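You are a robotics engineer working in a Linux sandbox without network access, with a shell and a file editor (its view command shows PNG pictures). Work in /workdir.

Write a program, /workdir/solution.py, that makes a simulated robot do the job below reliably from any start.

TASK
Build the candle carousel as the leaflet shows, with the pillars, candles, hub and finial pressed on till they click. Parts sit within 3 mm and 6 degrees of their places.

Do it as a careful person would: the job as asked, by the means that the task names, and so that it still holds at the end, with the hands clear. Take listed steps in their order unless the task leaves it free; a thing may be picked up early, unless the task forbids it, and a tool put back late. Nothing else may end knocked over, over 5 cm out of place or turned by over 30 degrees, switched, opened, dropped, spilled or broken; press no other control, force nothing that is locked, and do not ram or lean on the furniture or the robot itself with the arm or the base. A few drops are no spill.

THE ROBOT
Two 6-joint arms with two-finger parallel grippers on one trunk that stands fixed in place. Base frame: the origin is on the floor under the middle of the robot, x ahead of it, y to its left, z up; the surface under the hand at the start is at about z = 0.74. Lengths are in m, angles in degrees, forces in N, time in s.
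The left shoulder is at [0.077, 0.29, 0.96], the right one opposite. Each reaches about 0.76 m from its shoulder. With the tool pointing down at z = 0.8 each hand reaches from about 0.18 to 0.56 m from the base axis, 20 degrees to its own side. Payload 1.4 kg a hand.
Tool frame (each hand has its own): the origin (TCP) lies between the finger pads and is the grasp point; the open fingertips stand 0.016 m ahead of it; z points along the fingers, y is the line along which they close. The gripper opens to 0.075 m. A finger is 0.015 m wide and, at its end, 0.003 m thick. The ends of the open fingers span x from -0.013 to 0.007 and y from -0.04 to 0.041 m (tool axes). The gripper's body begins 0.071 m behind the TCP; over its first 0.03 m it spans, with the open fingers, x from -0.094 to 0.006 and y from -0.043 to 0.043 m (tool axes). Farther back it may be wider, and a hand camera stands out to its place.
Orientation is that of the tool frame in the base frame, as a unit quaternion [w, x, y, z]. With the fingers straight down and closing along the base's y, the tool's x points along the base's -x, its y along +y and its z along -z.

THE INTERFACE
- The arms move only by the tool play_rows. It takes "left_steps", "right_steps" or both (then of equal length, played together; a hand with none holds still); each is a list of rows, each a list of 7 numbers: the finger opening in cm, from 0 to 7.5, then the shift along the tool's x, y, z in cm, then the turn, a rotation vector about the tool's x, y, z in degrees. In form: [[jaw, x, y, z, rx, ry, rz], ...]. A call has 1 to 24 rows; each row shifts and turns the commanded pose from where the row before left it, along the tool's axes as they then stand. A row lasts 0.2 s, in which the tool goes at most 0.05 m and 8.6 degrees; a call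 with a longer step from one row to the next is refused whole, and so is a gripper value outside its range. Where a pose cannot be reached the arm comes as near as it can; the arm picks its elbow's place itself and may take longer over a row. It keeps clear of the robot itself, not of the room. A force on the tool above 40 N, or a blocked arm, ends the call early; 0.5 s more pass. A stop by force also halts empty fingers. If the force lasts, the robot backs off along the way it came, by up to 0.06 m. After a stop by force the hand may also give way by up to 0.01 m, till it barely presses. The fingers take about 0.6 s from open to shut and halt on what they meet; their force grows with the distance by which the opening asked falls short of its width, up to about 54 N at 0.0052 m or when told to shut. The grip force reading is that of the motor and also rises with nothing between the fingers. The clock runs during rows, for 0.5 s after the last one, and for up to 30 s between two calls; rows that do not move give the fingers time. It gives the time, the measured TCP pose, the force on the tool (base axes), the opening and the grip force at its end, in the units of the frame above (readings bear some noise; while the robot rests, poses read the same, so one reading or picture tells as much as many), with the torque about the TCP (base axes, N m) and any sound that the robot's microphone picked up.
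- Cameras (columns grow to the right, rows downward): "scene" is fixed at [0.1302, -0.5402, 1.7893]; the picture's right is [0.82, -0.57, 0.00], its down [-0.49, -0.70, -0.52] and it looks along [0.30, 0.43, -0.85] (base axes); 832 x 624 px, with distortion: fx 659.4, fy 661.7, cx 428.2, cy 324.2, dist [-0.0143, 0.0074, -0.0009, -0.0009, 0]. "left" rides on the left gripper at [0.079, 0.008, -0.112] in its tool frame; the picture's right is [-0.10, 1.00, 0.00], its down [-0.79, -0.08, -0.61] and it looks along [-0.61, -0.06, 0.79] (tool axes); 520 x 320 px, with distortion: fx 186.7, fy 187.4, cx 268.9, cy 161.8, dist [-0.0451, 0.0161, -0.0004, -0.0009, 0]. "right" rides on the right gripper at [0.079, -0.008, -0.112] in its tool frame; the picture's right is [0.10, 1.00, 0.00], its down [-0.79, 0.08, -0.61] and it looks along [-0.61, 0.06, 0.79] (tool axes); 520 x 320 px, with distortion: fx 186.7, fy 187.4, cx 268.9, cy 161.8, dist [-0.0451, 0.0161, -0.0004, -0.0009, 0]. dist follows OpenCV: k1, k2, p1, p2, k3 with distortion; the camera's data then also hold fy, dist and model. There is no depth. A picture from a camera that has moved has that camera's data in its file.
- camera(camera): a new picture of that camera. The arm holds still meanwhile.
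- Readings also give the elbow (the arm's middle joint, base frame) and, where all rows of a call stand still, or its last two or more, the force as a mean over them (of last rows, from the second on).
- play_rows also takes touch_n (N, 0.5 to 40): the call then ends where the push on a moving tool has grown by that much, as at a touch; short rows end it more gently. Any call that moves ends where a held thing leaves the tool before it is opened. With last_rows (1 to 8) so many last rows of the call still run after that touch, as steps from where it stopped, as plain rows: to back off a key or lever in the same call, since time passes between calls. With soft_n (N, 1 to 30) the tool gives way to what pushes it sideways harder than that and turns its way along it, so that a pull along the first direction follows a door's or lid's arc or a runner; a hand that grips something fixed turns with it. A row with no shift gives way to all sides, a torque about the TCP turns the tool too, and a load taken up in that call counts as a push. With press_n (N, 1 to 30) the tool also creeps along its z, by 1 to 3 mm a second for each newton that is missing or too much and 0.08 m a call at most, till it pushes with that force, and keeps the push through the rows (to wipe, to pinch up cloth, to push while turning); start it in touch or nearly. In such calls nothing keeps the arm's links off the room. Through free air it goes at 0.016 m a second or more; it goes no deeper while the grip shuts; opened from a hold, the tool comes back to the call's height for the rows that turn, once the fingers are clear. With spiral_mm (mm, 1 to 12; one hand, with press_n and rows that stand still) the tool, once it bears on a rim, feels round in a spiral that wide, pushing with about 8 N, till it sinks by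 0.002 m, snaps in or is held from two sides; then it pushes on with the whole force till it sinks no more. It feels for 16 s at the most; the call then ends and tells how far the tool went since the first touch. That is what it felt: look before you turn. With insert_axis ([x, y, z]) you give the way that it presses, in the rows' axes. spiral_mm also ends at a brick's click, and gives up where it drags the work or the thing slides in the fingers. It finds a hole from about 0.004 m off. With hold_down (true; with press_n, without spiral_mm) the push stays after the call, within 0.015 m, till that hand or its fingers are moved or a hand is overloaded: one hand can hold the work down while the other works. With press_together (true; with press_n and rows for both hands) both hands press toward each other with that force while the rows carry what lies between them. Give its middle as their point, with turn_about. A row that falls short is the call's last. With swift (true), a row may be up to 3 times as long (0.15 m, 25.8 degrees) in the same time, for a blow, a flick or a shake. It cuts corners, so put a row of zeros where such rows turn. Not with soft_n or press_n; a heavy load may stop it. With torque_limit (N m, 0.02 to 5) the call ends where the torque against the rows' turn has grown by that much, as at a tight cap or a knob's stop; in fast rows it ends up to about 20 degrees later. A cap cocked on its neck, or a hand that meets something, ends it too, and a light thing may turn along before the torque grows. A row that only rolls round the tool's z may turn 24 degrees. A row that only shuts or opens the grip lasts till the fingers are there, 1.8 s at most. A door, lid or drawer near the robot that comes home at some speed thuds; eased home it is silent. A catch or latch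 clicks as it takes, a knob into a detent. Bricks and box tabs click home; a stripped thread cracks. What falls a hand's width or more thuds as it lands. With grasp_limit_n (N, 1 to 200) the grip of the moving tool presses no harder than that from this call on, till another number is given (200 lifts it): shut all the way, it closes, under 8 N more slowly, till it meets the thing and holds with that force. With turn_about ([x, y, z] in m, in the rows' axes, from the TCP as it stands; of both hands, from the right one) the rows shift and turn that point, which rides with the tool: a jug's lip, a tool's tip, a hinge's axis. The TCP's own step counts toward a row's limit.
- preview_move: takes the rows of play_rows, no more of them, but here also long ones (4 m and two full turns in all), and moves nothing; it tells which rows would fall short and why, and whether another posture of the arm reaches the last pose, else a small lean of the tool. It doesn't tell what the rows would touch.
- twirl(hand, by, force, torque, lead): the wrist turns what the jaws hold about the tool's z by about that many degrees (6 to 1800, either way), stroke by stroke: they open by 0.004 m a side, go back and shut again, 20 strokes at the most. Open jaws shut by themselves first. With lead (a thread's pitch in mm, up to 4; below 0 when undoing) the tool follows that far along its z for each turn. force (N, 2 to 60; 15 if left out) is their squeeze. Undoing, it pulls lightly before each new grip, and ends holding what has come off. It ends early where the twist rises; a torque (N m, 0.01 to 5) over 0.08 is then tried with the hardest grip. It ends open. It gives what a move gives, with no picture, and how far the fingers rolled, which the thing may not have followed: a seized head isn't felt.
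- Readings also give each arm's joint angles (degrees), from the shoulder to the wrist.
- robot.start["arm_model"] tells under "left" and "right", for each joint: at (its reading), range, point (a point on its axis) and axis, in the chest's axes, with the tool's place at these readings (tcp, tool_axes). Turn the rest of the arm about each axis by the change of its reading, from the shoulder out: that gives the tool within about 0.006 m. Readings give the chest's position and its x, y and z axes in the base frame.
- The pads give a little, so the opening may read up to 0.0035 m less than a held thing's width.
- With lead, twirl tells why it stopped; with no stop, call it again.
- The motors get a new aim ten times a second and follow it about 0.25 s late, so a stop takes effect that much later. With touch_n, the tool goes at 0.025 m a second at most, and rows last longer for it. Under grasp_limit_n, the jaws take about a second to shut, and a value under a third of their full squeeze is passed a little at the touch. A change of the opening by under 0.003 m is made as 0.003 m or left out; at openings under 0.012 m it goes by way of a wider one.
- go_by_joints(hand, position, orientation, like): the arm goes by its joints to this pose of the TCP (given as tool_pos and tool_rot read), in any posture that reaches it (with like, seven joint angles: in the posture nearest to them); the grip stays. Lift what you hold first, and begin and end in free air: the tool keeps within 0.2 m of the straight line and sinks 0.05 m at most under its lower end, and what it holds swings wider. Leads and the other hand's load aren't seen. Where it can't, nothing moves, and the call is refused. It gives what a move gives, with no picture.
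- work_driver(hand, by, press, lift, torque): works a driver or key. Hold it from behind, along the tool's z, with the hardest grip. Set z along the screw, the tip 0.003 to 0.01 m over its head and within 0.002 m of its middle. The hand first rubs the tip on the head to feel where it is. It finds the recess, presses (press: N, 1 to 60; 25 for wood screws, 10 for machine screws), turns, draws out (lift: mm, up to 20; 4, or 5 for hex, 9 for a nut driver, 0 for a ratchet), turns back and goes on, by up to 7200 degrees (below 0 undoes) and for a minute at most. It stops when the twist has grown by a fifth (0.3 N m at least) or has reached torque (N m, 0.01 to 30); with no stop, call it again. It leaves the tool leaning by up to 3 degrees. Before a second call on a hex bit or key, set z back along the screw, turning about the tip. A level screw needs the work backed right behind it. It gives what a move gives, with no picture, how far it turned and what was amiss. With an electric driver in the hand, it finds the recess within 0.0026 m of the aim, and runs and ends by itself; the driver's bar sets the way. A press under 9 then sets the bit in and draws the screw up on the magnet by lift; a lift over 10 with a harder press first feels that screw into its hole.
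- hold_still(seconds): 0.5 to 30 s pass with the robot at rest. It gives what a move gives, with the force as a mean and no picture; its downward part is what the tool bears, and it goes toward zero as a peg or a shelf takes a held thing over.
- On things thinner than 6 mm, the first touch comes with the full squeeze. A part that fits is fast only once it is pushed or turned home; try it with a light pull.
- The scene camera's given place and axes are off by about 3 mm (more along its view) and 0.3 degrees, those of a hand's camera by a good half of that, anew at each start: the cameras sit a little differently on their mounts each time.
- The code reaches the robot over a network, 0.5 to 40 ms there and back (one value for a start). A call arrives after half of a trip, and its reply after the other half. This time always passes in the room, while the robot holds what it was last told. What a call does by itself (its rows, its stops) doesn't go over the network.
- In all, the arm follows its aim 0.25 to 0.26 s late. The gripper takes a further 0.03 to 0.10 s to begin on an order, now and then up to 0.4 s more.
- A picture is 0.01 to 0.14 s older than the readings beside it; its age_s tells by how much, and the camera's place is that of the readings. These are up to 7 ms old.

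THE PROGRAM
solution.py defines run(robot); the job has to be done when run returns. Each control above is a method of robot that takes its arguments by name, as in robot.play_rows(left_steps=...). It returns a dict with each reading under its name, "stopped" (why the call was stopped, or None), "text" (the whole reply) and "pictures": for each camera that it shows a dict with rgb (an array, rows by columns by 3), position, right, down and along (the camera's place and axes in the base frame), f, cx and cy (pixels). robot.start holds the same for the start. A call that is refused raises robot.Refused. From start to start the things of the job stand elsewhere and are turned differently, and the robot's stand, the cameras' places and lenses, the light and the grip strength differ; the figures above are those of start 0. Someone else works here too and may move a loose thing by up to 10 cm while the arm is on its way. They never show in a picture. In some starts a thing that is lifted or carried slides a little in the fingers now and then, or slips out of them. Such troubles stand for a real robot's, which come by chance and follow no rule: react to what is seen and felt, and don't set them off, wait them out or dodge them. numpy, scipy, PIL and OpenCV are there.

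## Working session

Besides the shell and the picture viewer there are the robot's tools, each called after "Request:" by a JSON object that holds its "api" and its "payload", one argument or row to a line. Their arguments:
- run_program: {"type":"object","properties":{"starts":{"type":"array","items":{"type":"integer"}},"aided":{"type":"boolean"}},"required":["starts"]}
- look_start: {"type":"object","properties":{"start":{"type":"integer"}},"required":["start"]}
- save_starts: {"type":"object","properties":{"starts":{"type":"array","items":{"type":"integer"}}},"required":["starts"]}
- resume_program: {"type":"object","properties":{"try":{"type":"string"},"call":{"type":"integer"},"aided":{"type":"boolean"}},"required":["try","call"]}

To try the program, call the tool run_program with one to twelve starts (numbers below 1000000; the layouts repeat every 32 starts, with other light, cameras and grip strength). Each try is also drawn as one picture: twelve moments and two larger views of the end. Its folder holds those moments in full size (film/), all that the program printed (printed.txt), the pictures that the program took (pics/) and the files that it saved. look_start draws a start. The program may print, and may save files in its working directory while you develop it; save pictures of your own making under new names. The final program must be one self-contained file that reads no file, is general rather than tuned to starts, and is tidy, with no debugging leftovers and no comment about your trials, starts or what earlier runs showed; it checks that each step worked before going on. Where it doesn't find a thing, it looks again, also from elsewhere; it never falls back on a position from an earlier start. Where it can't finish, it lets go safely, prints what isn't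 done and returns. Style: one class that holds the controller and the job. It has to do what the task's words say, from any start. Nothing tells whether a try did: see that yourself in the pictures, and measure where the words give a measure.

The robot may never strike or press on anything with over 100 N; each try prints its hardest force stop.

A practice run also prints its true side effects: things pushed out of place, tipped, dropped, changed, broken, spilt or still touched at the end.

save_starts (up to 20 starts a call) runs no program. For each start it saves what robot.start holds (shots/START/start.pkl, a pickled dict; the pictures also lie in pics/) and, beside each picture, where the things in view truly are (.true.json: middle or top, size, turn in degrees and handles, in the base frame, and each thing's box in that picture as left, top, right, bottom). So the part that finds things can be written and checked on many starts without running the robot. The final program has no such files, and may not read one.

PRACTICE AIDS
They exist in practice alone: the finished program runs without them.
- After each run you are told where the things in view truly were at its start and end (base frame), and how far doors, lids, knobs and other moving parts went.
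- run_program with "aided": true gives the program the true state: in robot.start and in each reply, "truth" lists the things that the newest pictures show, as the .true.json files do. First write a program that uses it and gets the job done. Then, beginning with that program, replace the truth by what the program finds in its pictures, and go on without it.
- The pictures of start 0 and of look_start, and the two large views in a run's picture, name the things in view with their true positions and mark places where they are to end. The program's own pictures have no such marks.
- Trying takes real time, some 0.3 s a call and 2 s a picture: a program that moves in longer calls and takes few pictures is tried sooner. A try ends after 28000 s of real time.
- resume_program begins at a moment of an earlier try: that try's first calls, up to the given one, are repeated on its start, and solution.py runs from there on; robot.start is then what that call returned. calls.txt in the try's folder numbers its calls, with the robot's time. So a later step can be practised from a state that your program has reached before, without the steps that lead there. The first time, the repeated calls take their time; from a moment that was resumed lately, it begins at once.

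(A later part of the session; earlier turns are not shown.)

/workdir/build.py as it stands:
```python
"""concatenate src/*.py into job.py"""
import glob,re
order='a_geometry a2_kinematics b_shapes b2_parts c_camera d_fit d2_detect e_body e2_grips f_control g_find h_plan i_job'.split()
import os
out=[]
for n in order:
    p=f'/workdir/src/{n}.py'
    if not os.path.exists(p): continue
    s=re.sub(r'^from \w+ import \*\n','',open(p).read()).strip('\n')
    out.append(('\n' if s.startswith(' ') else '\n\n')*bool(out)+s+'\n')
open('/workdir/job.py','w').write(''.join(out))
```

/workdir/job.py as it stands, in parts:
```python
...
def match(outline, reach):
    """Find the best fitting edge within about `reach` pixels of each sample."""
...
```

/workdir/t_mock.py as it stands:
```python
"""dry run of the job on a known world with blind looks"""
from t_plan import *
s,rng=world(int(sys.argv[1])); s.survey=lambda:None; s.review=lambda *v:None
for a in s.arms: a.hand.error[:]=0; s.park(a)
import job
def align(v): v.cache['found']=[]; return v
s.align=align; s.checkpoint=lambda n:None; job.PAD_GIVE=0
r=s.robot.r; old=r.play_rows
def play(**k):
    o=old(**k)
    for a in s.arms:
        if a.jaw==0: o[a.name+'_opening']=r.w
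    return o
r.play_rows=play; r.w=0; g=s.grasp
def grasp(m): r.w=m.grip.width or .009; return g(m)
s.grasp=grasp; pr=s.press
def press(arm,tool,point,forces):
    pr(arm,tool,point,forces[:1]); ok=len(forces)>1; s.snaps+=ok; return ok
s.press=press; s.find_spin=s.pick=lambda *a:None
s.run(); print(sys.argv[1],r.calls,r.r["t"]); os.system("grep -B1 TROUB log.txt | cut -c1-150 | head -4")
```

```bash
cd /workdir && cat src/h_plan.py
```

```text
    # ------------------------------------------------------------ choosing grips and places

    def rate(self, arm, tools, jaw, solids, place=None, own=(), ease=0, rise=HOVER):
        """The cost of each tool pose (for a part at some place), come to from above or behind; infinite if impossible.

        Setbacks narrow the margins, and so does `ease`, for a pose that was rated before and has only changed a little.
        """
        ease += min(self.setbacks, 4) / 6
        least_slack, least_room = max(2 - 2 * ease, -0.5) * DEG, (0.5 - 1.5 * ease) * MM
        rise += place.depth + ROD_OVER_PEGS * (place in self.seats["yoke"]) if place else 0
        fussiness = (place.depth > 0) + place.clicks if place else 0
        costs, flat = np.full(tools.shape[:-2], np.inf), tools.reshape(-1, 4, 4)
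        lowest = (flat[:, 2, :3] @ HAND_BALLS[:, :3].T + flat[:, 2, 3:] - HAND_BALLS[:, 3]).min(1)
        chosen = np.flatnonzero((lowest > TABLE_Z) & (joints_for(arm, flat)[1] > -4 * DEG))
        if len(chosen):
            both = np.stack([flat[chosen], backed(flat[chosen]), raised(flat[chosen], rise)])
            slack = np.minimum(joints_for(arm, reading_for(arm, both))[1], joints_for(arm, both)[1] + 4 * DEG).min(0)
            chosen, both, slack = chosen[slack > least_slack], both[:, slack > least_slack], slack[slack > least_slack]
        if len(chosen):
            q, balls = joints_for(arm, both)[0], hand_balls(jaw)
            centres, radii = body_balls(arm, q[0], balls)
            room, roofed = clearance(centres, radii, solids + list(own), 0.5), np.zeros(len(chosen))
            for postures in q[1:]:
                clear = room > least_room
                room[clear] = np.minimum(room[clear], clearance(*body_balls(arm, postures[clear], balls), solids, 0.5))
            for shutting in (jaw - JAW_PLAY / 2, jaw - JAW_PLAY) if jaw >= JAW_PLAY else ():
                clear = room > least_room
                fingers = body_balls(arm, q[0, clear], finger_pair(shutting))
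                room[clear] = np.minimum(room[clear], clearance(*fingers, solids, 0.5))
            for back in (10 * MM, 22 * MM):
                clear = room > least_room
                withdrawn = centres[clear] - back * both[0, clear, None, :3, 2]
                room[clear] = np.minimum(room[clear], clearance(withdrawn, radii, solids + list(own), 0.5))
            roofed[room > least_room] = clearance(centres[room > least_room] + 0.11 * Z, radii, solids) < 0
            wrist = np.abs(q[0, :, 4] - math.pi / 2) / (70 * DEG)
            cost = 2 * np.exp(-slack / (6 * DEG)) + 3 * np.exp(-room / (3 * MM)) + 2 * wrist ** 4 + 2 * roofed
            cost += fussiness * np.maximum(softness(arm, q[0]) / MM - 6, 0) / 3.5
            for failure in self.failures:
                apart = (both[0] - failure)[:, :3]
                close = np.linalg.norm(apart[..., 3], axis=1) < 15 * MM
                cost += 3 * (close & (np.linalg.norm(apart, axis=(1, 2)) < 0.35))
            costs.reshape(-1)[chosen] = np.where(room > least_room, cost, np.inf)
        return costs

    def station(self, part, place, penalty=0.0, turn=0.0, wanted=None, solids=None):
        """Rate the wanted grips (by arm) on a part at a place, with the rotor turned so far."""
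        holds = np.array([grip.hold for grip in GRIPS[part.kind]])
        wanted = np.ones((len(self.arms), len(holds)), bool) if wanted is None else wanted
        wanted = wanted & [place.host is None or not grip.askew for grip in GRIPS[part.kind]]
        T, solids = self.turning(turn) @ place.T, solids or self.solids(part, turn=turn)
        tools = (T @ spin(KEYED.get(part.kind, ALL_ROUND)))[:, None] @ holds
        costs = np.full((len(self.arms), *tools.shape[:2]), np.inf)
        for arm, cost, chosen in zip(self.arms, costs, wanted):
            cost[:, chosen] = self.rate(arm, tools[:, chosen], JAWS[part.kind], solids, place, [(part.shape, T)])
        return Station(place, turn, penalty, costs.min(1), tools[costs.argmin(1), np.arange(len(holds))])

    def grip_cost(self, part, T, solids):
        """The cost of the best grip on a part in this pose among these solids."""
        return (self.station(part, Place(None, T), solids=solids).costs + grip_table(part.kind)[0]).min()

    def spot(self, part):
        """The place at which a part is now."""
        return Place(part.parent, part.local)

    def vacant(self, kind):
        return [seat for seat in self.seats.get(kind, []) if all(thing.seat is not seat for thing in self.things)]

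    def goals(self, kind):
        """The seats that may be filled next, with penalties and the turns of the rotor that come first."""
        seats = self.vacant(kind)
        if not any(thing.kind == POKED.get(kind) for thing in self.rotor()):
            furthest = max(seat.T[0, 3] for seat in seats)
            return [(seat, 30 * (furthest - seat.T[0, 3]) * (kind not in POKED), 0.0) for seat in seats]
        goals = []
        for yaw in ALL_ROUND if kind != "finial" else ALL_ROUND[:4] - 15 * DEG:
            turn, seat = min(((wrap(yaw - yaw_of(seat.at)), seat) for seat in seats), key=lambda pair: abs(pair[0]))
            pokes = math.ceil(abs(turn) / POKE - 0.01)
            goals.append((seat, 1.2 * pokes, turn * (pokes > 0)))
        return goals

    def stops(self, part, count):
        """Places, with penalties, where a part can be set down to be gripped anew."""
        stops = [(place, REGRIP + (7 if part.kind == "vane" else 1)) for place in self.sockets(part.kind, part)
                 if (part.kind != "pillar" or (part.kind, round(place.at[0, 3], 2)) in self.homes)
                 and self.gaps(part, raised(place.T, place.depth + 5 * MM)).min() > 2 * MM]
        rng, edge = np.random.default_rng(0), self.table[0, 0]
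        stands = TOPPLING if overturned(part) else STANDS[part.kind]
        for x, y, yaw in rng.uniform((edge + 0.03, -0.45, -math.pi), (0.62, 0.55, math.pi), (12 * count, 3)):
            *angles, penalty = stands[rng.integers(len(stands))]
            T = lying = pose((x, y, 0), about(Z, yaw)) @ resting(part.kind, *angles)
            if stands is TOPPLING and angles[1] > 45:
                lying = pose((x, y, 0), about(Z, yaw)) @ pose(-80 * MM * X) @ resting("vane", -30, 8)
            if (len(stops) < count and apply(lying, part.shape.edge_points)[:, 0].min() > edge + 0.02
                    and self.gaps(part, lying).min() > 20 * MM):
                risk = sum(cost for angle, cost in RISKS if part.kind == "vane" and self.straying(lying, angle))
                stops.append((Place(None, T), REGRIP + penalty + risk))
        return stops

    def drops(self, load, count):
        """Places close above the table, with penalties, where a load can be let go however it sits in the hand."""
        balls, places, edge = hand_balls(JAWS[load.kind]), [], self.table[0, 0]
        for x, y, *angles in self.rng.uniform((edge + 0.1, -0.4, -2, -0.3), (0.58, 0.5, 2, 1.1), (count, 4)):
            tool = pose((x, y, 0), hand_axes(*angles))
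            underside = apply(tool @ load.local, load.shape.edge_points)[:, 2].min()
            lowest = min(underside, (apply(tool, balls[:, :3])[:, 2] - balls[:, 3]).min() - 3 * MM)
            T = raised(tool @ load.local, TABLE_Z - lowest)
            if self.gaps(load, T).min() > 30 * MM:
                places.append((Place(None, T), 200 * (underside - lowest)))
        return places

    def cheapest(self, part, start, stations, remaining):
        """The best move of a part to one of the stations, given what remains to be done from each."""
        best, (extra, after) = Move(), grip_table(part.kind)
        for station, rest in zip(stations, remaining):
            costs = start.costs + extra + station.costs[:, after] + rest
            a, k = np.unravel_index(costs.argmin(), costs.shape)
            best = min(best, Move(costs[a, k], part, self.arms[a], GRIPS[part.kind][k], inv(part.T) @ start.tools[a, k],
                                  station.place, station.turn))
        return best

    def plan(self, part, count, goals):
        """The first move of the cheapest way to bring a part to a goal, by way of at most two of so many stops."""
        start, (extra, after) = self.station(part, self.spot(part)), grip_table(part.kind)
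        if np.isinf(start.costs).all():
            return Move()
        wanted = np.array([np.isin(np.arange(len(after)), after if count else after[np.isfinite(costs)])
                           for costs in start.costs])
        goals = [self.station(part, *goal, wanted) for goal in goals]
        stops, onward = [self.station(part, *stop) for stop in self.stops(part, count)] if count else [], []
        seating = np.min([goal.costs[:, after] + goal.penalty for goal in goals], 0)
        for _ in range(2):
            onward = [(stop.costs + extra + seating).min() + stop.penalty for stop in stops]
            seating = np.min([seating] + [stop.costs[:, after] + cost for stop, cost in zip(stops, onward)], 0)
        return self.cheapest(part, start, goals + stops, [goal.penalty for goal in goals] + onward)

    def choose(self, parts, goals):
        """The next move for one of some like parts; stops are only thought of when the direct ways are poor.

        Vanes in the tray come first, as they are gripped in a way that needs room over the hub.
        """
        move = Move()
        for count, enough in ((0, 2.5), (40, 6.5), (200, 12)):
            for k, part in enumerate(sorted(parts, key=lambda part: part.parent is None)):
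                if move.cost > enough * (2 if count and k else 1):
                    plan = self.plan(part, count, goals)
                    plan.cost -= 3 * (part.kind == "vane" and part.parent is not None and not count)
                    move = min(move, plan)
        return move

    def destination(self, arm, wish):
        """The place, and the tool's pose there, for the load as it is held: the one wished for, its like or a stop."""
        part, solids = arm.load, self.solids(arm.load)
        spins = spin(KEYED.get(part.kind, np.arange(72) * 5 * DEG)) @ inv(part.local)
        square = part.kind != "vane" or abs(part.local[1, 1]) > math.cos(10 * DEG) and not (wish and wish.host is None)
        likes = self.vacant(part.kind) if wish in self.seats[part.kind] else [wish] * (wish is not None)
        if part.kind == "vane" and wish and wish.host is None and wish.T[2, 2] > 0.8:
            spot = pose(wish.T[:3, 3] * (1, 1, 0), about(Z, yaw_of(wish.T)))
            likes += [Place(None, spot @ resting("vane", *angles)) for *angles, _ in STANDS["vane"][-2:]]
        for places in (lambda: [(like, 3 * (like is not wish)) for like in likes], lambda: self.stops(part, 40),
                       lambda: self.stops(part, 200), lambda: self.drops(part, 200)):
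            best = Move()
            for place, penalty in places():
                if square and arm.sure or place.host is None:
                    falls = np.array([0, 6 * MM] if place.host is None else [0])     # if the fingertips land first
                    tools = np.array([raised(place.T @ spins, fall) for fall in falls])
                    costs = self.rate(arm, tools, arm.opening + JAW_PLAY, solids, place, ease=1, rise=27 * MM)
                    costs = (costs + falls[:, None] / (2 * MM)).min(0)
                    best = min(best, Move(costs.min() + penalty, hold=place.T @ spins[costs.argmin()], place=place))
            if best.cost < np.inf:
                return best.place, best.hold
        raise Trouble(f"there is no place for the {part.kind}")

    def removal(self, part, obstacles, blocked=None):
        """The best move that sets a part down where more obstacles leave it free, and far from a part it has blocked."""
        stops = [self.station(part, *stop, solids=self.solids(part) + obstacles) for stop in self.stops(part, 60)
                 if blocked is None or np.linalg.norm(gap(blocked.T, stop[0].T)[:2]) > NEAR]
        return self.cheapest(part, self.station(part, self.spot(part)), stops,
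                             [stop.penalty + (stop.costs + grip_table(part.kind)[0]).min() for stop in stops])

    def clearing(self, last_chance):
        """A move that takes a part away from where the finished carousel would keep the hands from it."""
        base = self.first("base")
        fixtures = [(TRUNK, pose())] + [(thing.shape, thing.T) for thing in self.things if thing.kind not in SEATS]
        later = fixtures + [(OUTLINE, base.T)]
        for part in self.loose():
            if (part.kind in ("vane", "finial") and np.linalg.norm(part.T[:3, 3] - base.T[:3, 3]) < 0.3
                    and self.grip_cost(part, part.T, later) >= self.grip_cost(part, part.T, fixtures) + 2):
                move = self.removal(part, later)
                if not move.part and (last_chance or part.kind == "vane"):
                    move = self.plan_pinch(part, later)
                if move.part:
                    return move
        return None

    def blockers(self, part):
        """The fewest loose parts without which a part could be gripped well."""
        near = [other for other in self.loose() if other.kind in SEATS and other is not part
                and np.linalg.norm(gap(part.T, other.T)[:2]) < NEAR]
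        holds = np.array([grip.hold for grip in GRIPS[part.kind] if not grip.askew])
        tools = ((part.T @ spin(KEYED.get(part.kind, ALL_ROUND)))[:, None] @ holds).reshape(-1, 4, 4)
        options, jaw = [(np.inf, [])], JAWS[part.kind]
        for arm in self.arms if near else ():
            costs = self.rate(arm, tools, jaw, self.solids(part, *near), own=[(part.shape, part.T)])
            able, costs = tools[costs < 4], costs[costs < 4]
            hindered = [self.rate(arm, able, jaw, [(other.shape, other.T)]) > costs + 1 for other in near]
            options += [(cost + 2 * row.sum(), list(itertools.compress(near, row)))
                        for cost, row in zip(costs, np.transpose(hindered))]
        return min(options, key=lambda option: option[0])[1]

    def unblocking(self, part):
        """A move that takes away one of the loose parts which keep the hands from this one."""
        moves = (self.removal(other, [(OUTLINE, self.first("base").T)], part) for other in self.blockers(part))
        return next((move for move in moves if move.part), None)

    def stroke(self, waypoints, rise=HOVER):
        """The cost, arm and tool pose with which a shut gripper's tip best follows these (point, solids) pairs."""
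        options = []
        for arm in self.arms:
            costs, tools = 1 + TOUCHES[:, 2, 2], [pose(point) @ TOUCHES for point, _ in waypoints]
            for poses, (_, solids) in zip(tools, waypoints):
                able = np.isfinite(costs)
                costs[able] += self.rate(arm, poses[able], 0, solids, rise=rise) / len(waypoints)
            options.append(Move(costs.min(), arm=arm, hold=tools[0][costs.argmin()]))
        return min(options)

    def poke_point(self, thing, angle):
        """Where the fingertip is at this angle from a built-in tree or vane."""
        (radius, height, _, _), seat = POKES[thing.kind], thing.seat
        return apply(seat.host.T, polar(radius, math.atan2(seat.at[1, 3], seat.at[0, 3]) + angle, height))

    def plan_poke(self, kind, turn):
        """The best way to turn the rotor so far by pushing one of its trees or vanes along."""
        lead, best = math.copysign(POKES[kind][2], turn), Move()
        for thing in self.rotor():
            if thing.kind == kind:
                best = min(best, replace(self.stroke([(self.poke_point(thing, angle - lead), self.solids(turn=angle))
                                                      for angle in np.linspace(0, turn + 0.3 * lead, 4)]), part=thing))
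        return best

    def sweep(self, vane):
        """Places on the table, with x toward the nearest arm, along which a rake swings a vane's bar toward it."""
        tip = apply(vane.T, 105 * MM * X) * (1, 1, 0)
        toward = min((arm.foot - tip for arm in self.arms), key=np.linalg.norm)
        heading = math.atan2(toward[1], toward[0])
        turn = wrap(yaw_of(vane.T) + math.pi - heading)
        angles = heading + np.copysign(np.linspace(abs(turn) + 25 * DEG, 35 * DEG, 24), turn)
        return pose([tip + polar(80 * MM, angle, TABLE_Z + 7 * MM) for angle in angles], about(Z, heading))

    def remote(self, vane):
        """Whether a vane has come to rest too far away for a good pinch."""
        return (vane.parent is None and vane not in self.restless and self.straying(vane.T, 0)
                and min(self.pinches(vane), default=Move()).cost > 6)

    def pinches(self, part, moving=False, poised=None):
        """The best few ways to set open jaws astride a part on the table, with nothing else between them.

        If an arm is poised over the part, only ways for which its hand hardly has to turn.
        """
        handles = np.array(HANDLES[part.kind][:1 if moving or overturned(part) else None])
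        solids, points, moves = self.solids(part), handles[:, :3] * MM, []
        ways = PINCHES[:, np.linalg.norm(AXES - poised.hand.T[:3, :3], axis=(1, 2)) < 0.7] if poised else PINCHES
        for count, aside in enumerate((0,) if moving else (0, 5, -5, 0, 6, -6, 0, 4, -4, 0, 0)):
            leaning = rot(self.rng.normal(0, 4 * DEG, 3) * (count > 2))
            tools = pose(apply(part.T, points), leaning)[:, None, None] @ ways @ pose(aside * MM * Y)
            along, edgewise = (tools[..., :3, 1] @ axis for axis in (long_axis(part.kind, part.T), part.T[:3, 2]))
            awry = handles[:, 3, None, None] * along ** 2 + abs(aside) / 10
            awry[:, 1] += 1.5 + 8 * edgewise[:, 1] ** 2 * (part.kind == "vane") * (handles[:, :1] < 40)
            awry += 8 * overturned(part) * (1 - tools[..., :3, 2] @ part.T[:3, 0])
            for arm in [poised] if poised else self.arms:
                costs = self.rate(arm, tools, JAW_PLAY, solids) / 2 + awry + tools[..., 2, 1] ** 2
                able = np.argsort(costs, None)[:min(np.isfinite(costs).sum(), 1500)]
                for jaw in (WIDE,) if moving else (WIDE, 0.045, 0.026):
                    totals = costs.flat[able] + 15 * (WIDE - jaw) + self.rate(
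                        arm, tools.reshape(-1, 4, 4)[able], jaw, solids, own=[(part.shape, part.T)]) / 2
                    for k in np.argsort(totals)[:min(np.isfinite(totals).sum(), 4)]:
                        index = np.unravel_index(able[k], costs.shape)
                        grip = pinch(part, tools[index], points[index[0]], jaw)
                        moves.append(Move(totals[k], part, arm, grip, grip.hold))
            if moves and min(moves).cost < 5:
                break
        return sorted(moves)[:12]

    def plan_pinch(self, part, bystanders, moves=None):
        """The best way to take a part, however the jaws get it, to where it can be gripped among the bystanders."""
        moves, best = moves or (self.pinches(part) if part.parent is None else []), Move()
        stops = [stop for stop in self.stops(part, 60) if stop[0].host is None] if moves else []
        onward = np.array([penalty + min(self.grip_cost(part, place.T, bystanders), 20) for place, penalty in stops])
        onward += self.rng.random(len(stops))
        for move in moves if stops else ():
            poses = np.array([place.T for place, _ in stops])[:, None] @ spin(KEYED.get(part.kind, ALL_ROUND))
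            tools = poses @ move.grip.becomes.hold
            costs = onward + self.rate(move.arm, tools, JAWS[part.kind], self.solids(part), ease=1).min(1)
            best = min(best, replace(move, cost=move.cost + costs.min(), place=stops[costs.argmin()][0]))
        return best
```

```bash
cd /workdir && python3 - <<'EOF'
import os,re,collections
d=collections.defaultdict(list)
for n in sorted(os.listdir('runs')):
    m=re.match(r'(\d+)_start(\d+)',n)
    if m and int(m[1])>=56: d[int(m[2])%32].append(f"{m[1]}.{m[2]}")
for k in range(32): print(k,d[k])
EOF
df -h /workdir | tail -1; cat sol_dev.py
```

```text
0 ['064.224']
1 ['064.225']
2 ['058.2', '059.2', '060.2', '061.2', '062.2', '064.226']
3 ['064.227']
4 ['056.100']
5 ['056.101', '057.101', '062.101', '071.229']
6 ['056.102', '057.102']
7 ['056.103', '071.231']
8 ['056.104', '057.104']
9 ['056.105', '057.105', '062.105', '062.41', '062.73', '063.105', '063.41', '063.73', '064.201', '066.105']
10 ['056.106', '071.234']
11 ['056.107', '062.203']
12 ['056.108', '071.236']
13 ['056.109']
14 ['062.206', '063.206']
15 ['064.207']
16 ['064.208', '065.208']
17 ['064.209']
18 ['062.210', '071.210']
19 ['070.211']
20 ['070.212', '071.212']
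21 ['064.213', '068.213', '069.213', '069.245', '069.277', '069.309', '070.309', '071.309']
22 ['070.214']
23 ['062.215']
24 ['070.216']
25 ['064.217', '067.217']
26 ['070.218']
27 ['062.219', '063.219', '071.219']
28 ['070.220', '071.220']
29 ['070.221']
30 ['070.222', '071.222']
31 ['070.223']
/dev/vda        252G   36G   46G  44% /
import sys; sys.path.insert(0,'/workdir')
import os
os.environ['OMP_NUM_THREADS']=os.environ['OPENBLAS_NUM_THREADS']='1'
from dev import *
import traceback
RESUME={}
def run(robot):
    ck=RESUME.get(int(os.getcwd().split('start')[-1]))
    if ck: s=Dev.restore(robot,'/workdir/runs/'+ck); s.patience=40
    else: s=Dev(robot)
    s.verbose=False; import job; job.print=lambda *a: None if a[0]=='Setback:' else print(*a)
    try: s.run()
    except Halt as h: print('HALT',h)
    except Exception: s.p(traceback.format_exc()); print(traceback.format_exc()[-300:])
    print('real %.0fs robot %.0fs clicks %d'%(time.time()-s.t0,s.t,s.snaps-s.pops))
```

```bash
cd /workdir && export OMP_NUM_THREADS=1 && cp -r src src_v72 && python3 build.py && cp sol_dev.py solution.py && rm -f STOP && timeout 200 python3 t_mock.py 1 2>&1 | tail -3
```

```text
Not done: 1 x turntable not built in, 3 x tree not built in, 3 x pillar not built in, 3 x candle not built in, 1 x yoke not built in, 1 x hub not built in, 6 x vane not built in, 1 x finial not built in
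1 2 7.6000000000000005
```

Request:
{"api": "run_program", "payload": {
  "starts": [251,238,239,240,241,247,249,256,258,265],
  "aided": true
}}

```text
start 251: the program ran to its end; ended at 1708 s after 1084 calls; force stops 0; side effects: none; picture: runs/072_start251/film.png
truly, at the start (base frame, m): carousel base middle [0.437, 0.013, 0.756], turned -85.0 degrees; turntable middle [0.219, -0.403, 0.83], turned -27.0 degrees; fir tree middle [0.264, 0.047, 0.771], turned 109.0 degrees; fir tree middle [0.218, 0.008, 0.771], turned -33.0 degrees; fir tree middle [0.226, -0.23, 0.771], turned -49.0 degrees; three-armed yoke middle [0.536, -0.278, 0.752], turned -31.0 degrees; vane middle [0.348, 0.349, 0.767], turned -1.0 degrees; vane middle [0.346, 0.274, 0.767], turned -1.0 degrees; vane middle [0.344, 0.199, 0.767], turned -1.0 degrees; vane middle [0.605, 0.234, 0.747], turned 40.0 degrees; vane middle [0.219, 0.313, 0.747], turned 114.0 degrees; vane middle [0.459, 0.494, 0.747], turned -175.0 degrees; pillar middle [0.373, -0.178, 0.825], turned -90.0 degrees; candle middle [0.318, -0.178, 0.783], turned -90.0 degrees; pillar middle [0.373, -0.23, 0.825], turned -90.0 degrees; candle middle [0.318, -0.23, 0.783], turned -90.0 degrees
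truly, at the end (base frame, m): carousel base middle [0.438, 0.013, 0.756], turned -85.0 degrees; turntable middle [0.438, 0.013, 0.844], turned 105.0 degrees; fir tree middle [0.413, 0.037, 0.801], turned -92.0 degrees; fir tree middle [0.428, -0.02, 0.802], turned 145.0 degrees; fir tree middle [0.471, 0.022, 0.801], turned -82.0 degrees; three-armed yoke middle [0.426, 0.028, 0.901], turned 35.0 degrees; vane middle [0.45, 0.083, 0.961], turned 80.0 degrees; vane middle [0.504, 0.037, 0.962], turned 20.0 degrees; vane middle [0.384, 0.059, 0.962], turned 140.0 degrees; vane middle [0.425, -0.056, 0.962], turned -100.0 degrees; vane middle [0.492, -0.033, 0.962], turned -40.0 degrees; vane middle [0.371, -0.011, 0.962], turned -160.0 degrees; pillar middle [0.395, 0.073, 0.823], turned -75.0 degrees; candle middle [0.494, -0.067, 0.797], turned -59.0 degrees; pillar middle [0.51, 0.02, 0.823], turned -4.0 degrees; candle middle [0.34, 0.004, 0.797], turned -34.0 degrees
All parts are built in.
real 2281s robot 1708s clicks 8

start 238: the program ran to its end; ended at 1688 s after 820 calls; force stops 0; side effects: none; picture: runs/072_start238/film.png
truly, at the start (base frame, m): carousel base middle [0.44, 0.01, 0.756], turned -97.0 degrees; turntable middle [0.263, -0.421, 0.83], turned -94.0 degrees; fir tree middle [0.58, -0.206, 0.771], turned 12.0 degrees; fir tree middle [0.521, -0.218, 0.771], turned -1.0 degrees; fir tree middle [0.448, -0.452, 0.771], turned -40.0 degrees; three-armed yoke middle [0.624, -0.359, 0.752], turned -126.0 degrees; vane middle [0.387, 0.406, 0.751], turned 97.0 degrees; vane middle [0.376, 0.244, 0.762], turned 93.0 degrees; vane middle [0.569, 0.472, 0.747], turned 44.0 degrees; vane middle [0.718, 0.391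, 0.747], turned 159.0 degrees; vane middle [0.556, 0.279, 0.767], turned -1.0 degrees; vane middle [0.555, 0.204, 0.767], turned -1.0 degrees; pillar middle [0.457, -0.195, 0.825], turned -107.0 degrees; candle middle [0.404, -0.179, 0.783], turned -107.0 degrees; pillar middle [0.442, -0.245, 0.825], turned -107.0 degrees; candle middle [0.389, -0.229, 0.783], turned -107.0 degrees
truly, at the end (base frame, m): carousel base middle [0.44, 0.01, 0.756], turned -97.0 degrees; turntable middle [0.44, 0.01, 0.844], turned 168.0 degrees; fir tree middle [0.465, -0.013, 0.801], turned -174.0 degrees; fir tree middle [0.447, 0.043, 0.801], turned -120.0 degrees; fir tree middle [0.408, 0.0, 0.801], turned -40.0 degrees; three-armed yoke middle [0.624, -0.359, 0.752], turned -126.0 degrees; vane middle [0.387, 0.406, 0.751], turned 97.0 degrees; vane middle [0.297, 0.138, 0.747], turned 89.0 degrees; vane middle [0.569, 0.472, 0.747], turned 44.0 degrees; vane middle [0.396, 0.544, 0.747], turned 145.0 degrees; vane middle [0.555, 0.279, 0.767], turned -1.0 degrees; vane middle [0.553, 0.204, 0.767], turned -1.0 degrees; pillar middle [0.396, -0.049, 0.823], turned -82.0 degrees; candle middle [0.479, -0.08, 0.797], turned -165.0 degrees; pillar middle [0.411, 0.077, 0.823], turned -105.0 degrees; candle middle [0.359, -0.199, 0.767], turned -135.0 degrees
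HALT ('TROUBLE', Trouble('the candle lies otherwise than expected'))
real 2234s robot 1688s clicks 4

start 239: the program did not end by itself; ended at 1080 s after 725 calls; force stops 0; side effects: none; picture: runs/072_start239/film.png
truly, at the start (base frame, m): carousel base middle [0.461, -0.043, 0.756], turned 91.0 degrees; turntable middle [0.293, -0.572, 0.83], turned -85.0 degrees; fir tree middle [0.484, -0.192, 0.771], turned -116.0 degrees; fir tree middle [0.459, -0.262, 0.771], turned 64.0 degrees; fir tree middle [0.383, -0.348, 0.771], turned 161.0 degrees; three-armed yoke middle [0.509, -0.44, 0.752], turned -83.0 degrees; vane middle [0.374, 0.307, 0.752], turned -111.0 degrees; vane middle [0.347, 0.449, 0.747], turned 154.0 degrees; vane middle [0.264, 0.041, 0.747], turned 136.0 degrees; vane middle [0.612, 0.354, 0.747], turned -110.0 degrees; vane middle [0.49, 0.24, 0.767], turned 0.0 degrees; vane middle [0.628, 0.138, 0.747], turned 17.0 degrees; pillar middle [0.402, -0.206, 0.825], turned -90.0 degrees; candle middle [0.347, -0.206, 0.783], turned -90.0 degrees; pillar middle [0.402, -0.258, 0.825], turned -90.0 degrees; candle middle [0.347, -0.258, 0.783], turned -90.0 degrees
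truly, at the end (base frame, m): carousel base middle [0.461, -0.043, 0.756], turned 91.0 degrees; turntable middle [0.461, -0.042, 0.844], turned 16.0 degrees; fir tree middle [0.485, -0.018, 0.801], turned -121.0 degrees; fir tree middle [0.428, -0.034, 0.802], turned 71.0 degrees; three-armed yoke middle [0.47, -0.026, 0.901], turned -29.0 degrees; vane middle [0.403, -0.002, 0.962], turned 146.0 degrees; vane middle [0.466, 0.029, 0.961], turned 86.0 degrees; vane middle [0.525, -0.01, 0.961], turned 27.0 degrees; vane middle [0.521, -0.081, 0.962], turned -34.0 degrees; vane middle [0.457, -0.112, 0.962], turned -94.0 degrees; vane middle [0.479, 0.392, 0.747], turned 108.0 degrees; pillar middle [0.388, -0.043, 0.823], turned -91.0 degrees; candle middle [0.413, -0.128, 0.797], turned -165.0 degrees; pillar middle [0.497, 0.021, 0.823], turned -120.0 degrees; candle middle [0.559, -0.041, 0.797], turned -60.0 degrees; pillar middle [0.498, -0.105, 0.823], turned -29.0 degrees

start 240: the program ran to its end; ended at 1590 s after 996 calls; force stops 0; side effects: none; picture: runs/072_start240/film.png
truly, at the start (base frame, m): carousel base middle [0.532, 0.021, 0.756], turned -85.0 degrees; turntable middle [0.427, -0.516, 0.83], turned -63.0 degrees; fir tree middle [0.311, -0.163, 0.771], turned -88.0 degrees; fir tree middle [0.354, 0.002, 0.771], turned 57.0 degrees; fir tree middle [0.317, -0.105, 0.771], turned 130.0 degrees; three-armed yoke middle [0.614, -0.341, 0.752], turned 21.0 degrees; vane middle [0.402, 0.351, 0.767], turned 9.0 degrees; vane middle [0.612, 0.457, 0.747], turned 54.0 degrees; vane middle [0.424, 0.203, 0.767], turned 9.0 degrees; vane middle [0.459, 0.504, 0.747], turned -21.0 degrees; vane middle [0.77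, 0.301, 0.747], turned 93.0 degrees; vane middle [0.572, 0.225, 0.767], turned 9.0 degrees; pillar middle [0.473, -0.178, 0.825], turned -90.0 degrees; candle middle [0.418, -0.178, 0.783], turned -90.0 degrees; pillar middle [0.473, -0.23, 0.825], turned -90.0 degrees; candle middle [0.418, -0.23, 0.783], turned -90.0 degrees
truly, at the end (base frame, m): carousel base middle [0.532, 0.021, 0.756], turned -85.0 degrees; turntable middle [0.532, 0.021, 0.844], turned 83.0 degrees; fir tree middle [0.566, 0.017, 0.801], turned -28.0 degrees; fir tree middle [0.511, -0.006, 0.802], turned 170.0 degrees; fir tree middle [0.518, 0.053, 0.801], turned 146.0 degrees; three-armed yoke middle [0.521, 0.037, 0.901], turned 35.0 degrees; vane middle [0.494, 0.081, 0.962], turned 122.0 degrees; vane middle [0.565, 0.084, 0.961], turned 62.0 degrees; vane middle [0.603, 0.025, 0.962], turned 2.0 degrees; vane middle [0.499, -0.041, 0.962], turned -118.0 degrees; vane middle [0.461, 0.019, 0.962], turned -178.0 degrees; vane middle [0.57, -0.038, 0.962], turned -58.0 degrees; pillar middle [0.605, 0.028, 0.823], turned -115.0 degrees; candle middle [0.589, -0.059, 0.797], turned -49.0 degrees; pillar middle [0.49, 0.081, 0.823], turned -25.0 degrees; candle middle [0.573, 0.11, 0.797], turned -90.0 degrees
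All parts are built in.
real 2205s robot 1590s clicks 8

start 241: the program ran to its end; ended at 1362 s after 885 calls; force stops 0; side effects: none; picture: runs/072_start241/film.png
truly, at the start (base frame, m): carousel base middle [0.47, 0.097, 0.756], turned -94.0 degrees; turntable middle [0.388, -0.372, 0.83], turned 156.0 degrees; fir tree middle [0.26, -0.034, 0.771], turned -55.0 degrees; fir tree middle [0.268, -0.095, 0.771], turned 61.0 degrees; fir tree middle [0.488, -0.065, 0.771], turned 45.0 degrees; three-armed yoke middle [0.619, -0.223, 0.752], turned -39.0 degrees; vane middle [0.268, 0.393, 0.747], turned 120.0 degrees; vane middle [0.417, 0.573, 0.747], turned -173.0 degrees; vane middle [0.429, 0.294, 0.751], turned -105.0 degrees; vane middle [0.635, 0.53, 0.747], turned 20.0 degrees; vane middle [0.54, 0.39, 0.767], turned 0.0 degrees; vane middle [0.563, 0.3, 0.747], turned -136.0 degrees; pillar middle [0.423, -0.078, 0.825], turned -90.0 degrees; candle middle [0.368, -0.078, 0.783], turned -90.0 degrees; pillar middle [0.423, -0.13, 0.825], turned -90.0 degrees; candle middle [0.368, -0.13, 0.783], turned -90.0 degrees
truly, at the end (base frame, m): carousel base middle [0.47, 0.096, 0.756], turned -93.0 degrees; turntable middle [0.469, 0.096, 0.844], turned 6.0 degrees; fir tree middle [0.473, 0.062, 0.801], turned -128.0 degrees; fir tree middle [0.439, 0.11, 0.802], turned 130.0 degrees; fir tree middle [0.497, 0.116, 0.801], turned 110.0 degrees; three-armed yoke middle [0.462, 0.112, 0.901], turned 27.0 degrees; vane middle [0.484, 0.027, 0.962], turned -79.0 degrees; vane middle [0.417, 0.049, 0.962], turned -139.0 degrees; vane middle [0.456, 0.165, 0.962], turned 101.0 degrees; vane middle [0.537, 0.073,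 0.962], turned -19.0 degrees; vane middle [0.523, 0.143, 0.962], turned 41.0 degrees; vane middle [0.403, 0.119, 0.962], turned 161.0 degrees; pillar middle [0.543, 0.092, 0.823], turned -128.0 degrees; candle middle [0.524, 0.178, 0.797], turned -109.0 degrees; pillar middle [0.437, 0.161, 0.823], turned -78.0 degrees; candle middle [0.514, 0.008, 0.797], turned -44.0 degrees
All parts are built in.
real 1890s robot 1362s clicks 8

start 247: the program ran to its end; ended at 1552 s after 920 calls; force stops 0; side effects: none; picture: runs/072_start247/film.png
truly, at the start (base frame, m): carousel base middle [0.413, 0.067, 0.756], turned -93.0 degrees; turntable middle [0.556, -0.153, 0.838], turned -72.0 degrees; fir tree middle [0.323, -0.407, 0.771], turned -3.0 degrees; fir tree middle [0.207, -0.153, 0.771], turned 159.0 degrees; fir tree middle [0.437, -0.125, 0.771], turned 71.0 degrees; three-armed yoke middle [0.591, -0.35, 0.752], turned -103.0 degrees; vane middle [0.264, 0.442, 0.747], turned 37.0 degrees; vane middle [0.249, 0.265, 0.747], turned 99.0 degrees; vane middle [0.334, 0.253, 0.767], turned -1.0 degrees; vane middle [0.582, 0.486, 0.747], turned -108.0 degrees; vane middle [0.555, 0.275, 0.747], turned -41.0 degrees; vane middle [0.582, 0.044, 0.747], turned -97.0 degrees; pillar middle [0.396, -0.117, 0.825], turned -85.0 degrees; candle middle [0.342, -0.121, 0.783], turned -85.0 degrees; pillar middle [0.401, -0.168, 0.825], turned -85.0 degrees; candle middle [0.346, -0.173, 0.783], turned -85.0 degrees
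truly, at the end (base frame, m): carousel base middle [0.413, 0.067, 0.756], turned -93.0 degrees; turntable middle [0.413, 0.067, 0.844], turned -91.0 degrees; fir tree middle [0.379, 0.067, 0.802], turned -120.0 degrees; fir tree middle [0.429, 0.037, 0.802], turned 14.0 degrees; fir tree middle [0.43, 0.096, 0.801], turned -131.0 degrees; three-armed yoke middle [0.432, 0.066, 0.901], turned -93.0 degrees; vane middle [0.347, 0.092, 0.962], turned 160.0 degrees; vane middle [0.401, 0.137, 0.961], turned 100.0 degrees; vane middle [0.468, 0.112, 0.961], turned 40.0 degrees; vane middle [0.479, 0.042, 0.962], turned -20.0 degrees; vane middle [0.425, -0.003, 0.962], turned -80.0 degrees; vane middle [0.358, 0.022, 0.962], turned -140.0 degrees; pillar middle [0.486, 0.063, 0.823], turned -132.0 degrees; candle middle [0.457, -0.021, 0.797], turned -57.0 degrees; pillar middle [0.38, 0.132, 0.823], turned -69.0 degrees; candle middle [0.315, 0.072, 0.797], turned 23.0 degrees
All parts are built in.
real 2091s robot 1552s clicks 8

start 249: the program ran to its end; ended at 1544 s after 984 calls; force stops 0; side effects: none; picture: runs/072_start249/film.png
truly, at the start (base frame, m): carousel base middle [0.51, 0.092, 0.756], turned -89.0 degrees; turntable middle [0.457, -0.414, 0.83], turned -10.0 degrees; fir tree middle [0.532, -0.088, 0.771], turned 162.0 degrees; fir tree middle [0.318, -0.219, 0.771], turned -29.0 degrees; fir tree middle [0.326, -0.263, 0.771], turned 180.0 degrees; three-armed yoke middle [0.721, -0.209, 0.752], turned 114.0 degrees; vane middle [0.524, 0.601, 0.747], turned 103.0 degrees; vane middle [0.449, 0.373, 0.767], turned -2.0 degrees; vane middle [0.445, 0.298, 0.767], turned -2.0 degrees; vane middle [0.732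, 0.456, 0.747], turned 22.0 degrees; vane middle [0.649, 0.221, 0.747], turned -81.0 degrees; vane middle [0.638, 0.342, 0.747], turned -27.0 degrees; pillar middle [0.446, -0.065, 0.825], turned -88.0 degrees; candle middle [0.391, -0.067, 0.783], turned -88.0 degrees; pillar middle [0.448, -0.117, 0.825], turned -88.0 degrees; candle middle [0.393, -0.119, 0.783], turned -88.0 degrees
truly, at the end (base frame, m): carousel base middle [0.511, 0.092, 0.756], turned -89.0 degrees; turntable middle [0.511, 0.092, 0.844], turned -161.0 degrees; fir tree middle [0.544, 0.086, 0.801], turned -130.0 degrees; fir tree middle [0.499, 0.125, 0.802], turned 148.0 degrees; fir tree middle [0.489, 0.067, 0.801], turned -56.0 degrees; three-armed yoke middle [0.502, 0.075, 0.901], turned 151.0 degrees; vane middle [0.501, 0.022, 0.961], turned -98.0 degrees; vane middle [0.455, 0.136, 0.962], turned 142.0 degrees; vane middle [0.521, 0.162, 0.962], turned 82.0 degrees; vane middle [0.567, 0.048, 0.961], turned -38.0 degrees; vane middle [0.577, 0.118, 0.962], turned 22.0 degrees; vane middle [0.445, 0.066, 0.962], turned -158.0 degrees; pillar middle [0.473, 0.155, 0.823], turned -77.0 degrees; candle middle [0.558, 0.178, 0.797], turned -102.0 degrees; pillar middle [0.476, 0.028, 0.823], turned -97.0 degrees; candle middle [0.413, 0.09, 0.797], turned -61.0 degrees
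All parts are built in.
real 2181s robot 1544s clicks 8

start 256: the program ran to its end; ended at 1491 s after 938 calls; force stops 0; side effects: none; picture: runs/072_start256/film.png
truly, at the start (base frame, m): carousel base middle [0.503, 0.102, 0.756], turned -93.0 degrees; turntable middle [0.311, -0.35, 0.83], turned -70.0 degrees; fir tree middle [0.485, -0.121, 0.771], turned -172.0 degrees; fir tree middle [0.272, 0.006, 0.771], turned 43.0 degrees; fir tree middle [0.299, -0.045, 0.771], turned -175.0 degrees; three-armed yoke middle [0.622, -0.37, 0.752], turned -167.0 degrees; vane middle [0.404, 0.566, 0.747], turned 64.0 degrees; vane middle [0.381, 0.322, 0.752], turned 61.0 degrees; vane middle [0.593, 0.293, 0.747], turned 10.0 degrees; vane middle [0.642, 0.541, 0.747], turned -177.0 degrees; vane middle [0.54, 0.39, 0.767], turned 0.0 degrees; vane middle [0.705, 0.375, 0.747], turned -95.0 degrees; pillar middle [0.428, -0.088, 0.825], turned -92.0 degrees; candle middle [0.373, -0.086, 0.783], turned -92.0 degrees; pillar middle [0.426, -0.14, 0.825], turned -92.0 degrees; candle middle [0.371, -0.138, 0.783], turned -92.0 degrees
truly, at the end (base frame, m): carousel base middle [0.503, 0.102, 0.756], turned -93.0 degrees; turntable middle [0.503, 0.102, 0.844], turned 11.0 degrees; fir tree middle [0.529, 0.124, 0.802], turned -140.0 degrees; fir tree middle [0.51, 0.068, 0.801], turned -163.0 degrees; fir tree middle [0.471, 0.113, 0.801], turned -65.0 degrees; three-armed yoke middle [0.521, 0.1, 0.901], turned -93.0 degrees; vane middle [0.549, 0.048, 0.962], turned -50.0 degrees; vane middle [0.479, 0.035, 0.962], turned -110.0 degrees; vane middle [0.527, 0.169, 0.962], turned 70.0 degrees; vane middle [0.433, 0.089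, 0.962], turned -170.0 degrees; vane middle [0.573, 0.114, 0.962], turned 10.0 degrees; vane middle [0.457, 0.156, 0.962], turned 130.0 degrees; pillar middle [0.464, 0.04, 0.823], turned -44.0 degrees; candle middle [0.556, 0.184, 0.797], turned -111.0 degrees; pillar middle [0.47, 0.167, 0.823], turned -110.0 degrees; candle middle [0.548, 0.015, 0.797], turned -70.0 degrees
All parts are built in.
real 2047s robot 1491s clicks 8

start 258: the program ran to its end; ended at 1933 s after 1059 calls; force stops 0; side effects: none; picture: runs/072_start258/film.png
truly, at the start (base frame, m): carousel base middle [0.484, 0.085, 0.756], turned -93.0 degrees; turntable middle [0.371, -0.399, 0.83], turned 169.0 degrees; fir tree middle [0.481, -0.083, 0.771], turned -109.0 degrees; fir tree middle [0.296, -0.286, 0.771], turned 3.0 degrees; fir tree middle [0.267, -0.195, 0.771], turned 130.0 degrees; three-armed yoke middle [0.623, -0.345, 0.752], turned -58.0 degrees; vane middle [0.365, 0.554, 0.747], turned -17.0 degrees; vane middle [0.371, 0.385, 0.767], turned -3.0 degrees; vane middle [0.367, 0.31, 0.767], turned -3.0 degrees; vane middle [0.591, 0.543, 0.747], turned 68.0 degrees; vane middle [0.602, 0.296, 0.747], turned -146.0 degrees; vane middle [0.59, 0.387, 0.747], turned -134.0 degrees; pillar middle [0.423, -0.078, 0.825], turned -90.0 degrees; candle middle [0.368, -0.078, 0.783], turned -90.0 degrees; pillar middle [0.423, -0.13, 0.825], turned -90.0 degrees; candle middle [0.368, -0.13, 0.783], turned -90.0 degrees
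truly, at the end (base frame, m): carousel base middle [0.484, 0.085, 0.756], turned -93.0 degrees; turntable middle [0.484, 0.085, 0.844], turned 168.0 degrees; fir tree middle [0.491, 0.119, 0.801], turned -46.0 degrees; fir tree middle [0.451, 0.075, 0.802], turned -91.0 degrees; fir tree middle [0.509, 0.063, 0.801], turned 11.0 degrees; three-armed yoke middle [0.503, 0.085, 0.901], turned -93.0 degrees; vane middle [0.506, 0.018, 0.962], turned -72.0 degrees; vane middle [0.553, 0.071, 0.962], turned -12.0 degrees; vane middle [0.462, 0.152, 0.962], turned 108.0 degrees; vane middle [0.437, 0.032, 0.962], turned -132.0 degrees; vane middle [0.415, 0.1, 0.962], turned 168.0 degrees; vane middle [0.531, 0.138, 0.962], turned 48.0 degrees; pillar middle [0.445, 0.023, 0.823], turned -52.0 degrees; candle middle [0.529, -0.002, 0.797], turned -43.0 degrees; pillar middle [0.45, 0.15, 0.823], turned -108.0 degrees; candle middle [0.386, 0.089, 0.797], turned -58.0 degrees
All parts are built in.
real 2518s robot 1933s clicks 8

start 265: the program ran to its end; ended at 1649 s after 1036 calls; force stops 0; side effects: none; picture: runs/072_start265/film.png
truly, at the start (base frame, m): carousel base middle [0.514, 0.035, 0.756], turned -95.0 degrees; turntable middle [0.413, -0.467, 0.838], turned -63.0 degrees; fir tree middle [0.568, -0.164, 0.771], turned 24.0 degrees; fir tree middle [0.304, -0.32, 0.751], turned 176.0 degrees; fir tree middle [0.614, -0.175, 0.771], turned -170.0 degrees; three-armed yoke middle [0.629, -0.374, 0.752], turned -6.0 degrees; vane middle [0.451, 0.411, 0.767], turned -3.0 degrees; vane middle [0.448, 0.336, 0.767], turned -3.0 degrees; vane middle [0.345, 0.271, 0.747], turned 103.0 degrees; vane middle [0.647, 0.475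, 0.747], turned 9.0 degrees; vane middle [0.484, 0.543, 0.747], turned -63.0 degrees; vane middle [0.658, 0.24, 0.747], turned -164.0 degrees; pillar middle [0.457, -0.153, 0.825], turned -98.0 degrees; candle middle [0.403, -0.146, 0.783], turned -98.0 degrees; pillar middle [0.45, -0.205, 0.825], turned -98.0 degrees; candle middle [0.396, -0.198, 0.783], turned -98.0 degrees
truly, at the end (base frame, m): carousel base middle [0.514, 0.035, 0.756], turned -95.0 degrees; turntable middle [0.514, 0.035, 0.844], turned 14.0 degrees; fir tree middle [0.481, 0.045, 0.802], turned -64.0 degrees; fir tree middle [0.539, 0.059, 0.801], turned 165.0 degrees; fir tree middle [0.522, 0.002, 0.801], turned -114.0 degrees; three-armed yoke middle [0.507, 0.052, 0.901], turned 25.0 degrees; vane middle [0.582, 0.015, 0.962], turned -16.0 degrees; vane middle [0.531, -0.034, 0.962], turned -76.0 degrees; vane middle [0.498, 0.104, 0.962], turned 104.0 degrees; vane middle [0.463, -0.014, 0.962], turned -136.0 degrees; vane middle [0.565, 0.084, 0.962], turned 44.0 degrees; vane middle [0.446, 0.055, 0.962], turned 164.0 degrees; pillar middle [0.587, 0.029, 0.823], turned -23.0 degrees; candle middle [0.555, -0.054, 0.797], turned -58.0 degrees; pillar middle [0.484, 0.101, 0.823], turned -103.0 degrees; candle middle [0.571, 0.115, 0.797], turned -119.0 degrees
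All parts are built in.
real 2314s robot 1649s clicks 8
```

```bash
cd /workdir; tail -25 runs/072_start239/log.txt | cut -c1-250; cat runs/072_start239/printed.txt | tail; tail -5 runs/072_start239/calls.txt | cut -c1-300; dmesg 2>/dev/null | tail -5; free -m
```

```text
[1021] LOOK 177 left moved [ 0.   0.7 -0.   0.1 -0.2 -0. ] 1.46s 
[1021]    RELEASED vane 0.88/107 [-1.6  3.   2. ] tilt 0.8
[1021]    DOUBT tray 0.59/140 0.01 0.02 [368.3 234.8 739.6]

[1021] CHECKPOINT c703 call 703 real 1225 robot 600
[1021]    STEP vane
[1021] LOOK 178 scene moved [ 0. -0.  0.  0.  0.  0.] 4.51s 
[1021]    pick vane [0. 0. 0. 0. 0. 0.] 3 0 14
[1021]    POKE vane -60 cost 0.2
[1046] LOOK 180 right moved [ 0.2 -1.3  0.7 -0.  -0.2 -0.1] 2.44s fing 0.28/60 fing 0.21/76
[1054]    pick turntable [ 0.  0.  0. -0. -0.  9.] 0 270 314
[1054] LOOK 181 right moved [-0.5  0.3  0.6  0.3 -0.2  0.2] 3.37s fing 0.28/60 fing 0.23/77

[1054] CHECKPOINT c715 call 715 real 1291 robot 617
[1054]    STEP vane
[1054] LOOK 182 scene moved [-0. -0.  0.  0. -0.  0.] 2.73s 
[1054]    POKE vane -60 cost 0.2
[1069] LOOK 183 right moved [ 0.1 -0.3  0.4  0.1  0.1 -0. ] 3.11s fing 0.30/60 fing 0.21/70
[1077]    pick turntable [ 0.  0.  0. -0. -0.  9.] 0 260 292
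[1077] LOOK 184 right moved [-0.   0.9  0.1  0.2 -0.3  0. ] 1.14s yoke 0.49/256 turn 0.52/52 fing 0.31/59 fing 0.16/77

[1077] CHECKPOINT c723 call 723 real 1342 robot 630
[1077]    STEP vane
[1077] LOOK 185 scene moved [-0. -0.  0.  0. -0.  0.] 1.40s yoke 0.47/57 pill 0.39/31
[1077]    DOUBT rack 0.56/212 0.15 1.00 [ 350.3 -263.5  739.7]
721 1075.8 s play_rows
722 1077.2 s play_rows
723 1077.2 s camera
724 1079.8 s hold_still
725 1079.8 s camera
               total        used        free      shared  buff/cache   available
Mem:            3984         494        2643          13        1138        3490
Swap:              0           0           0
```

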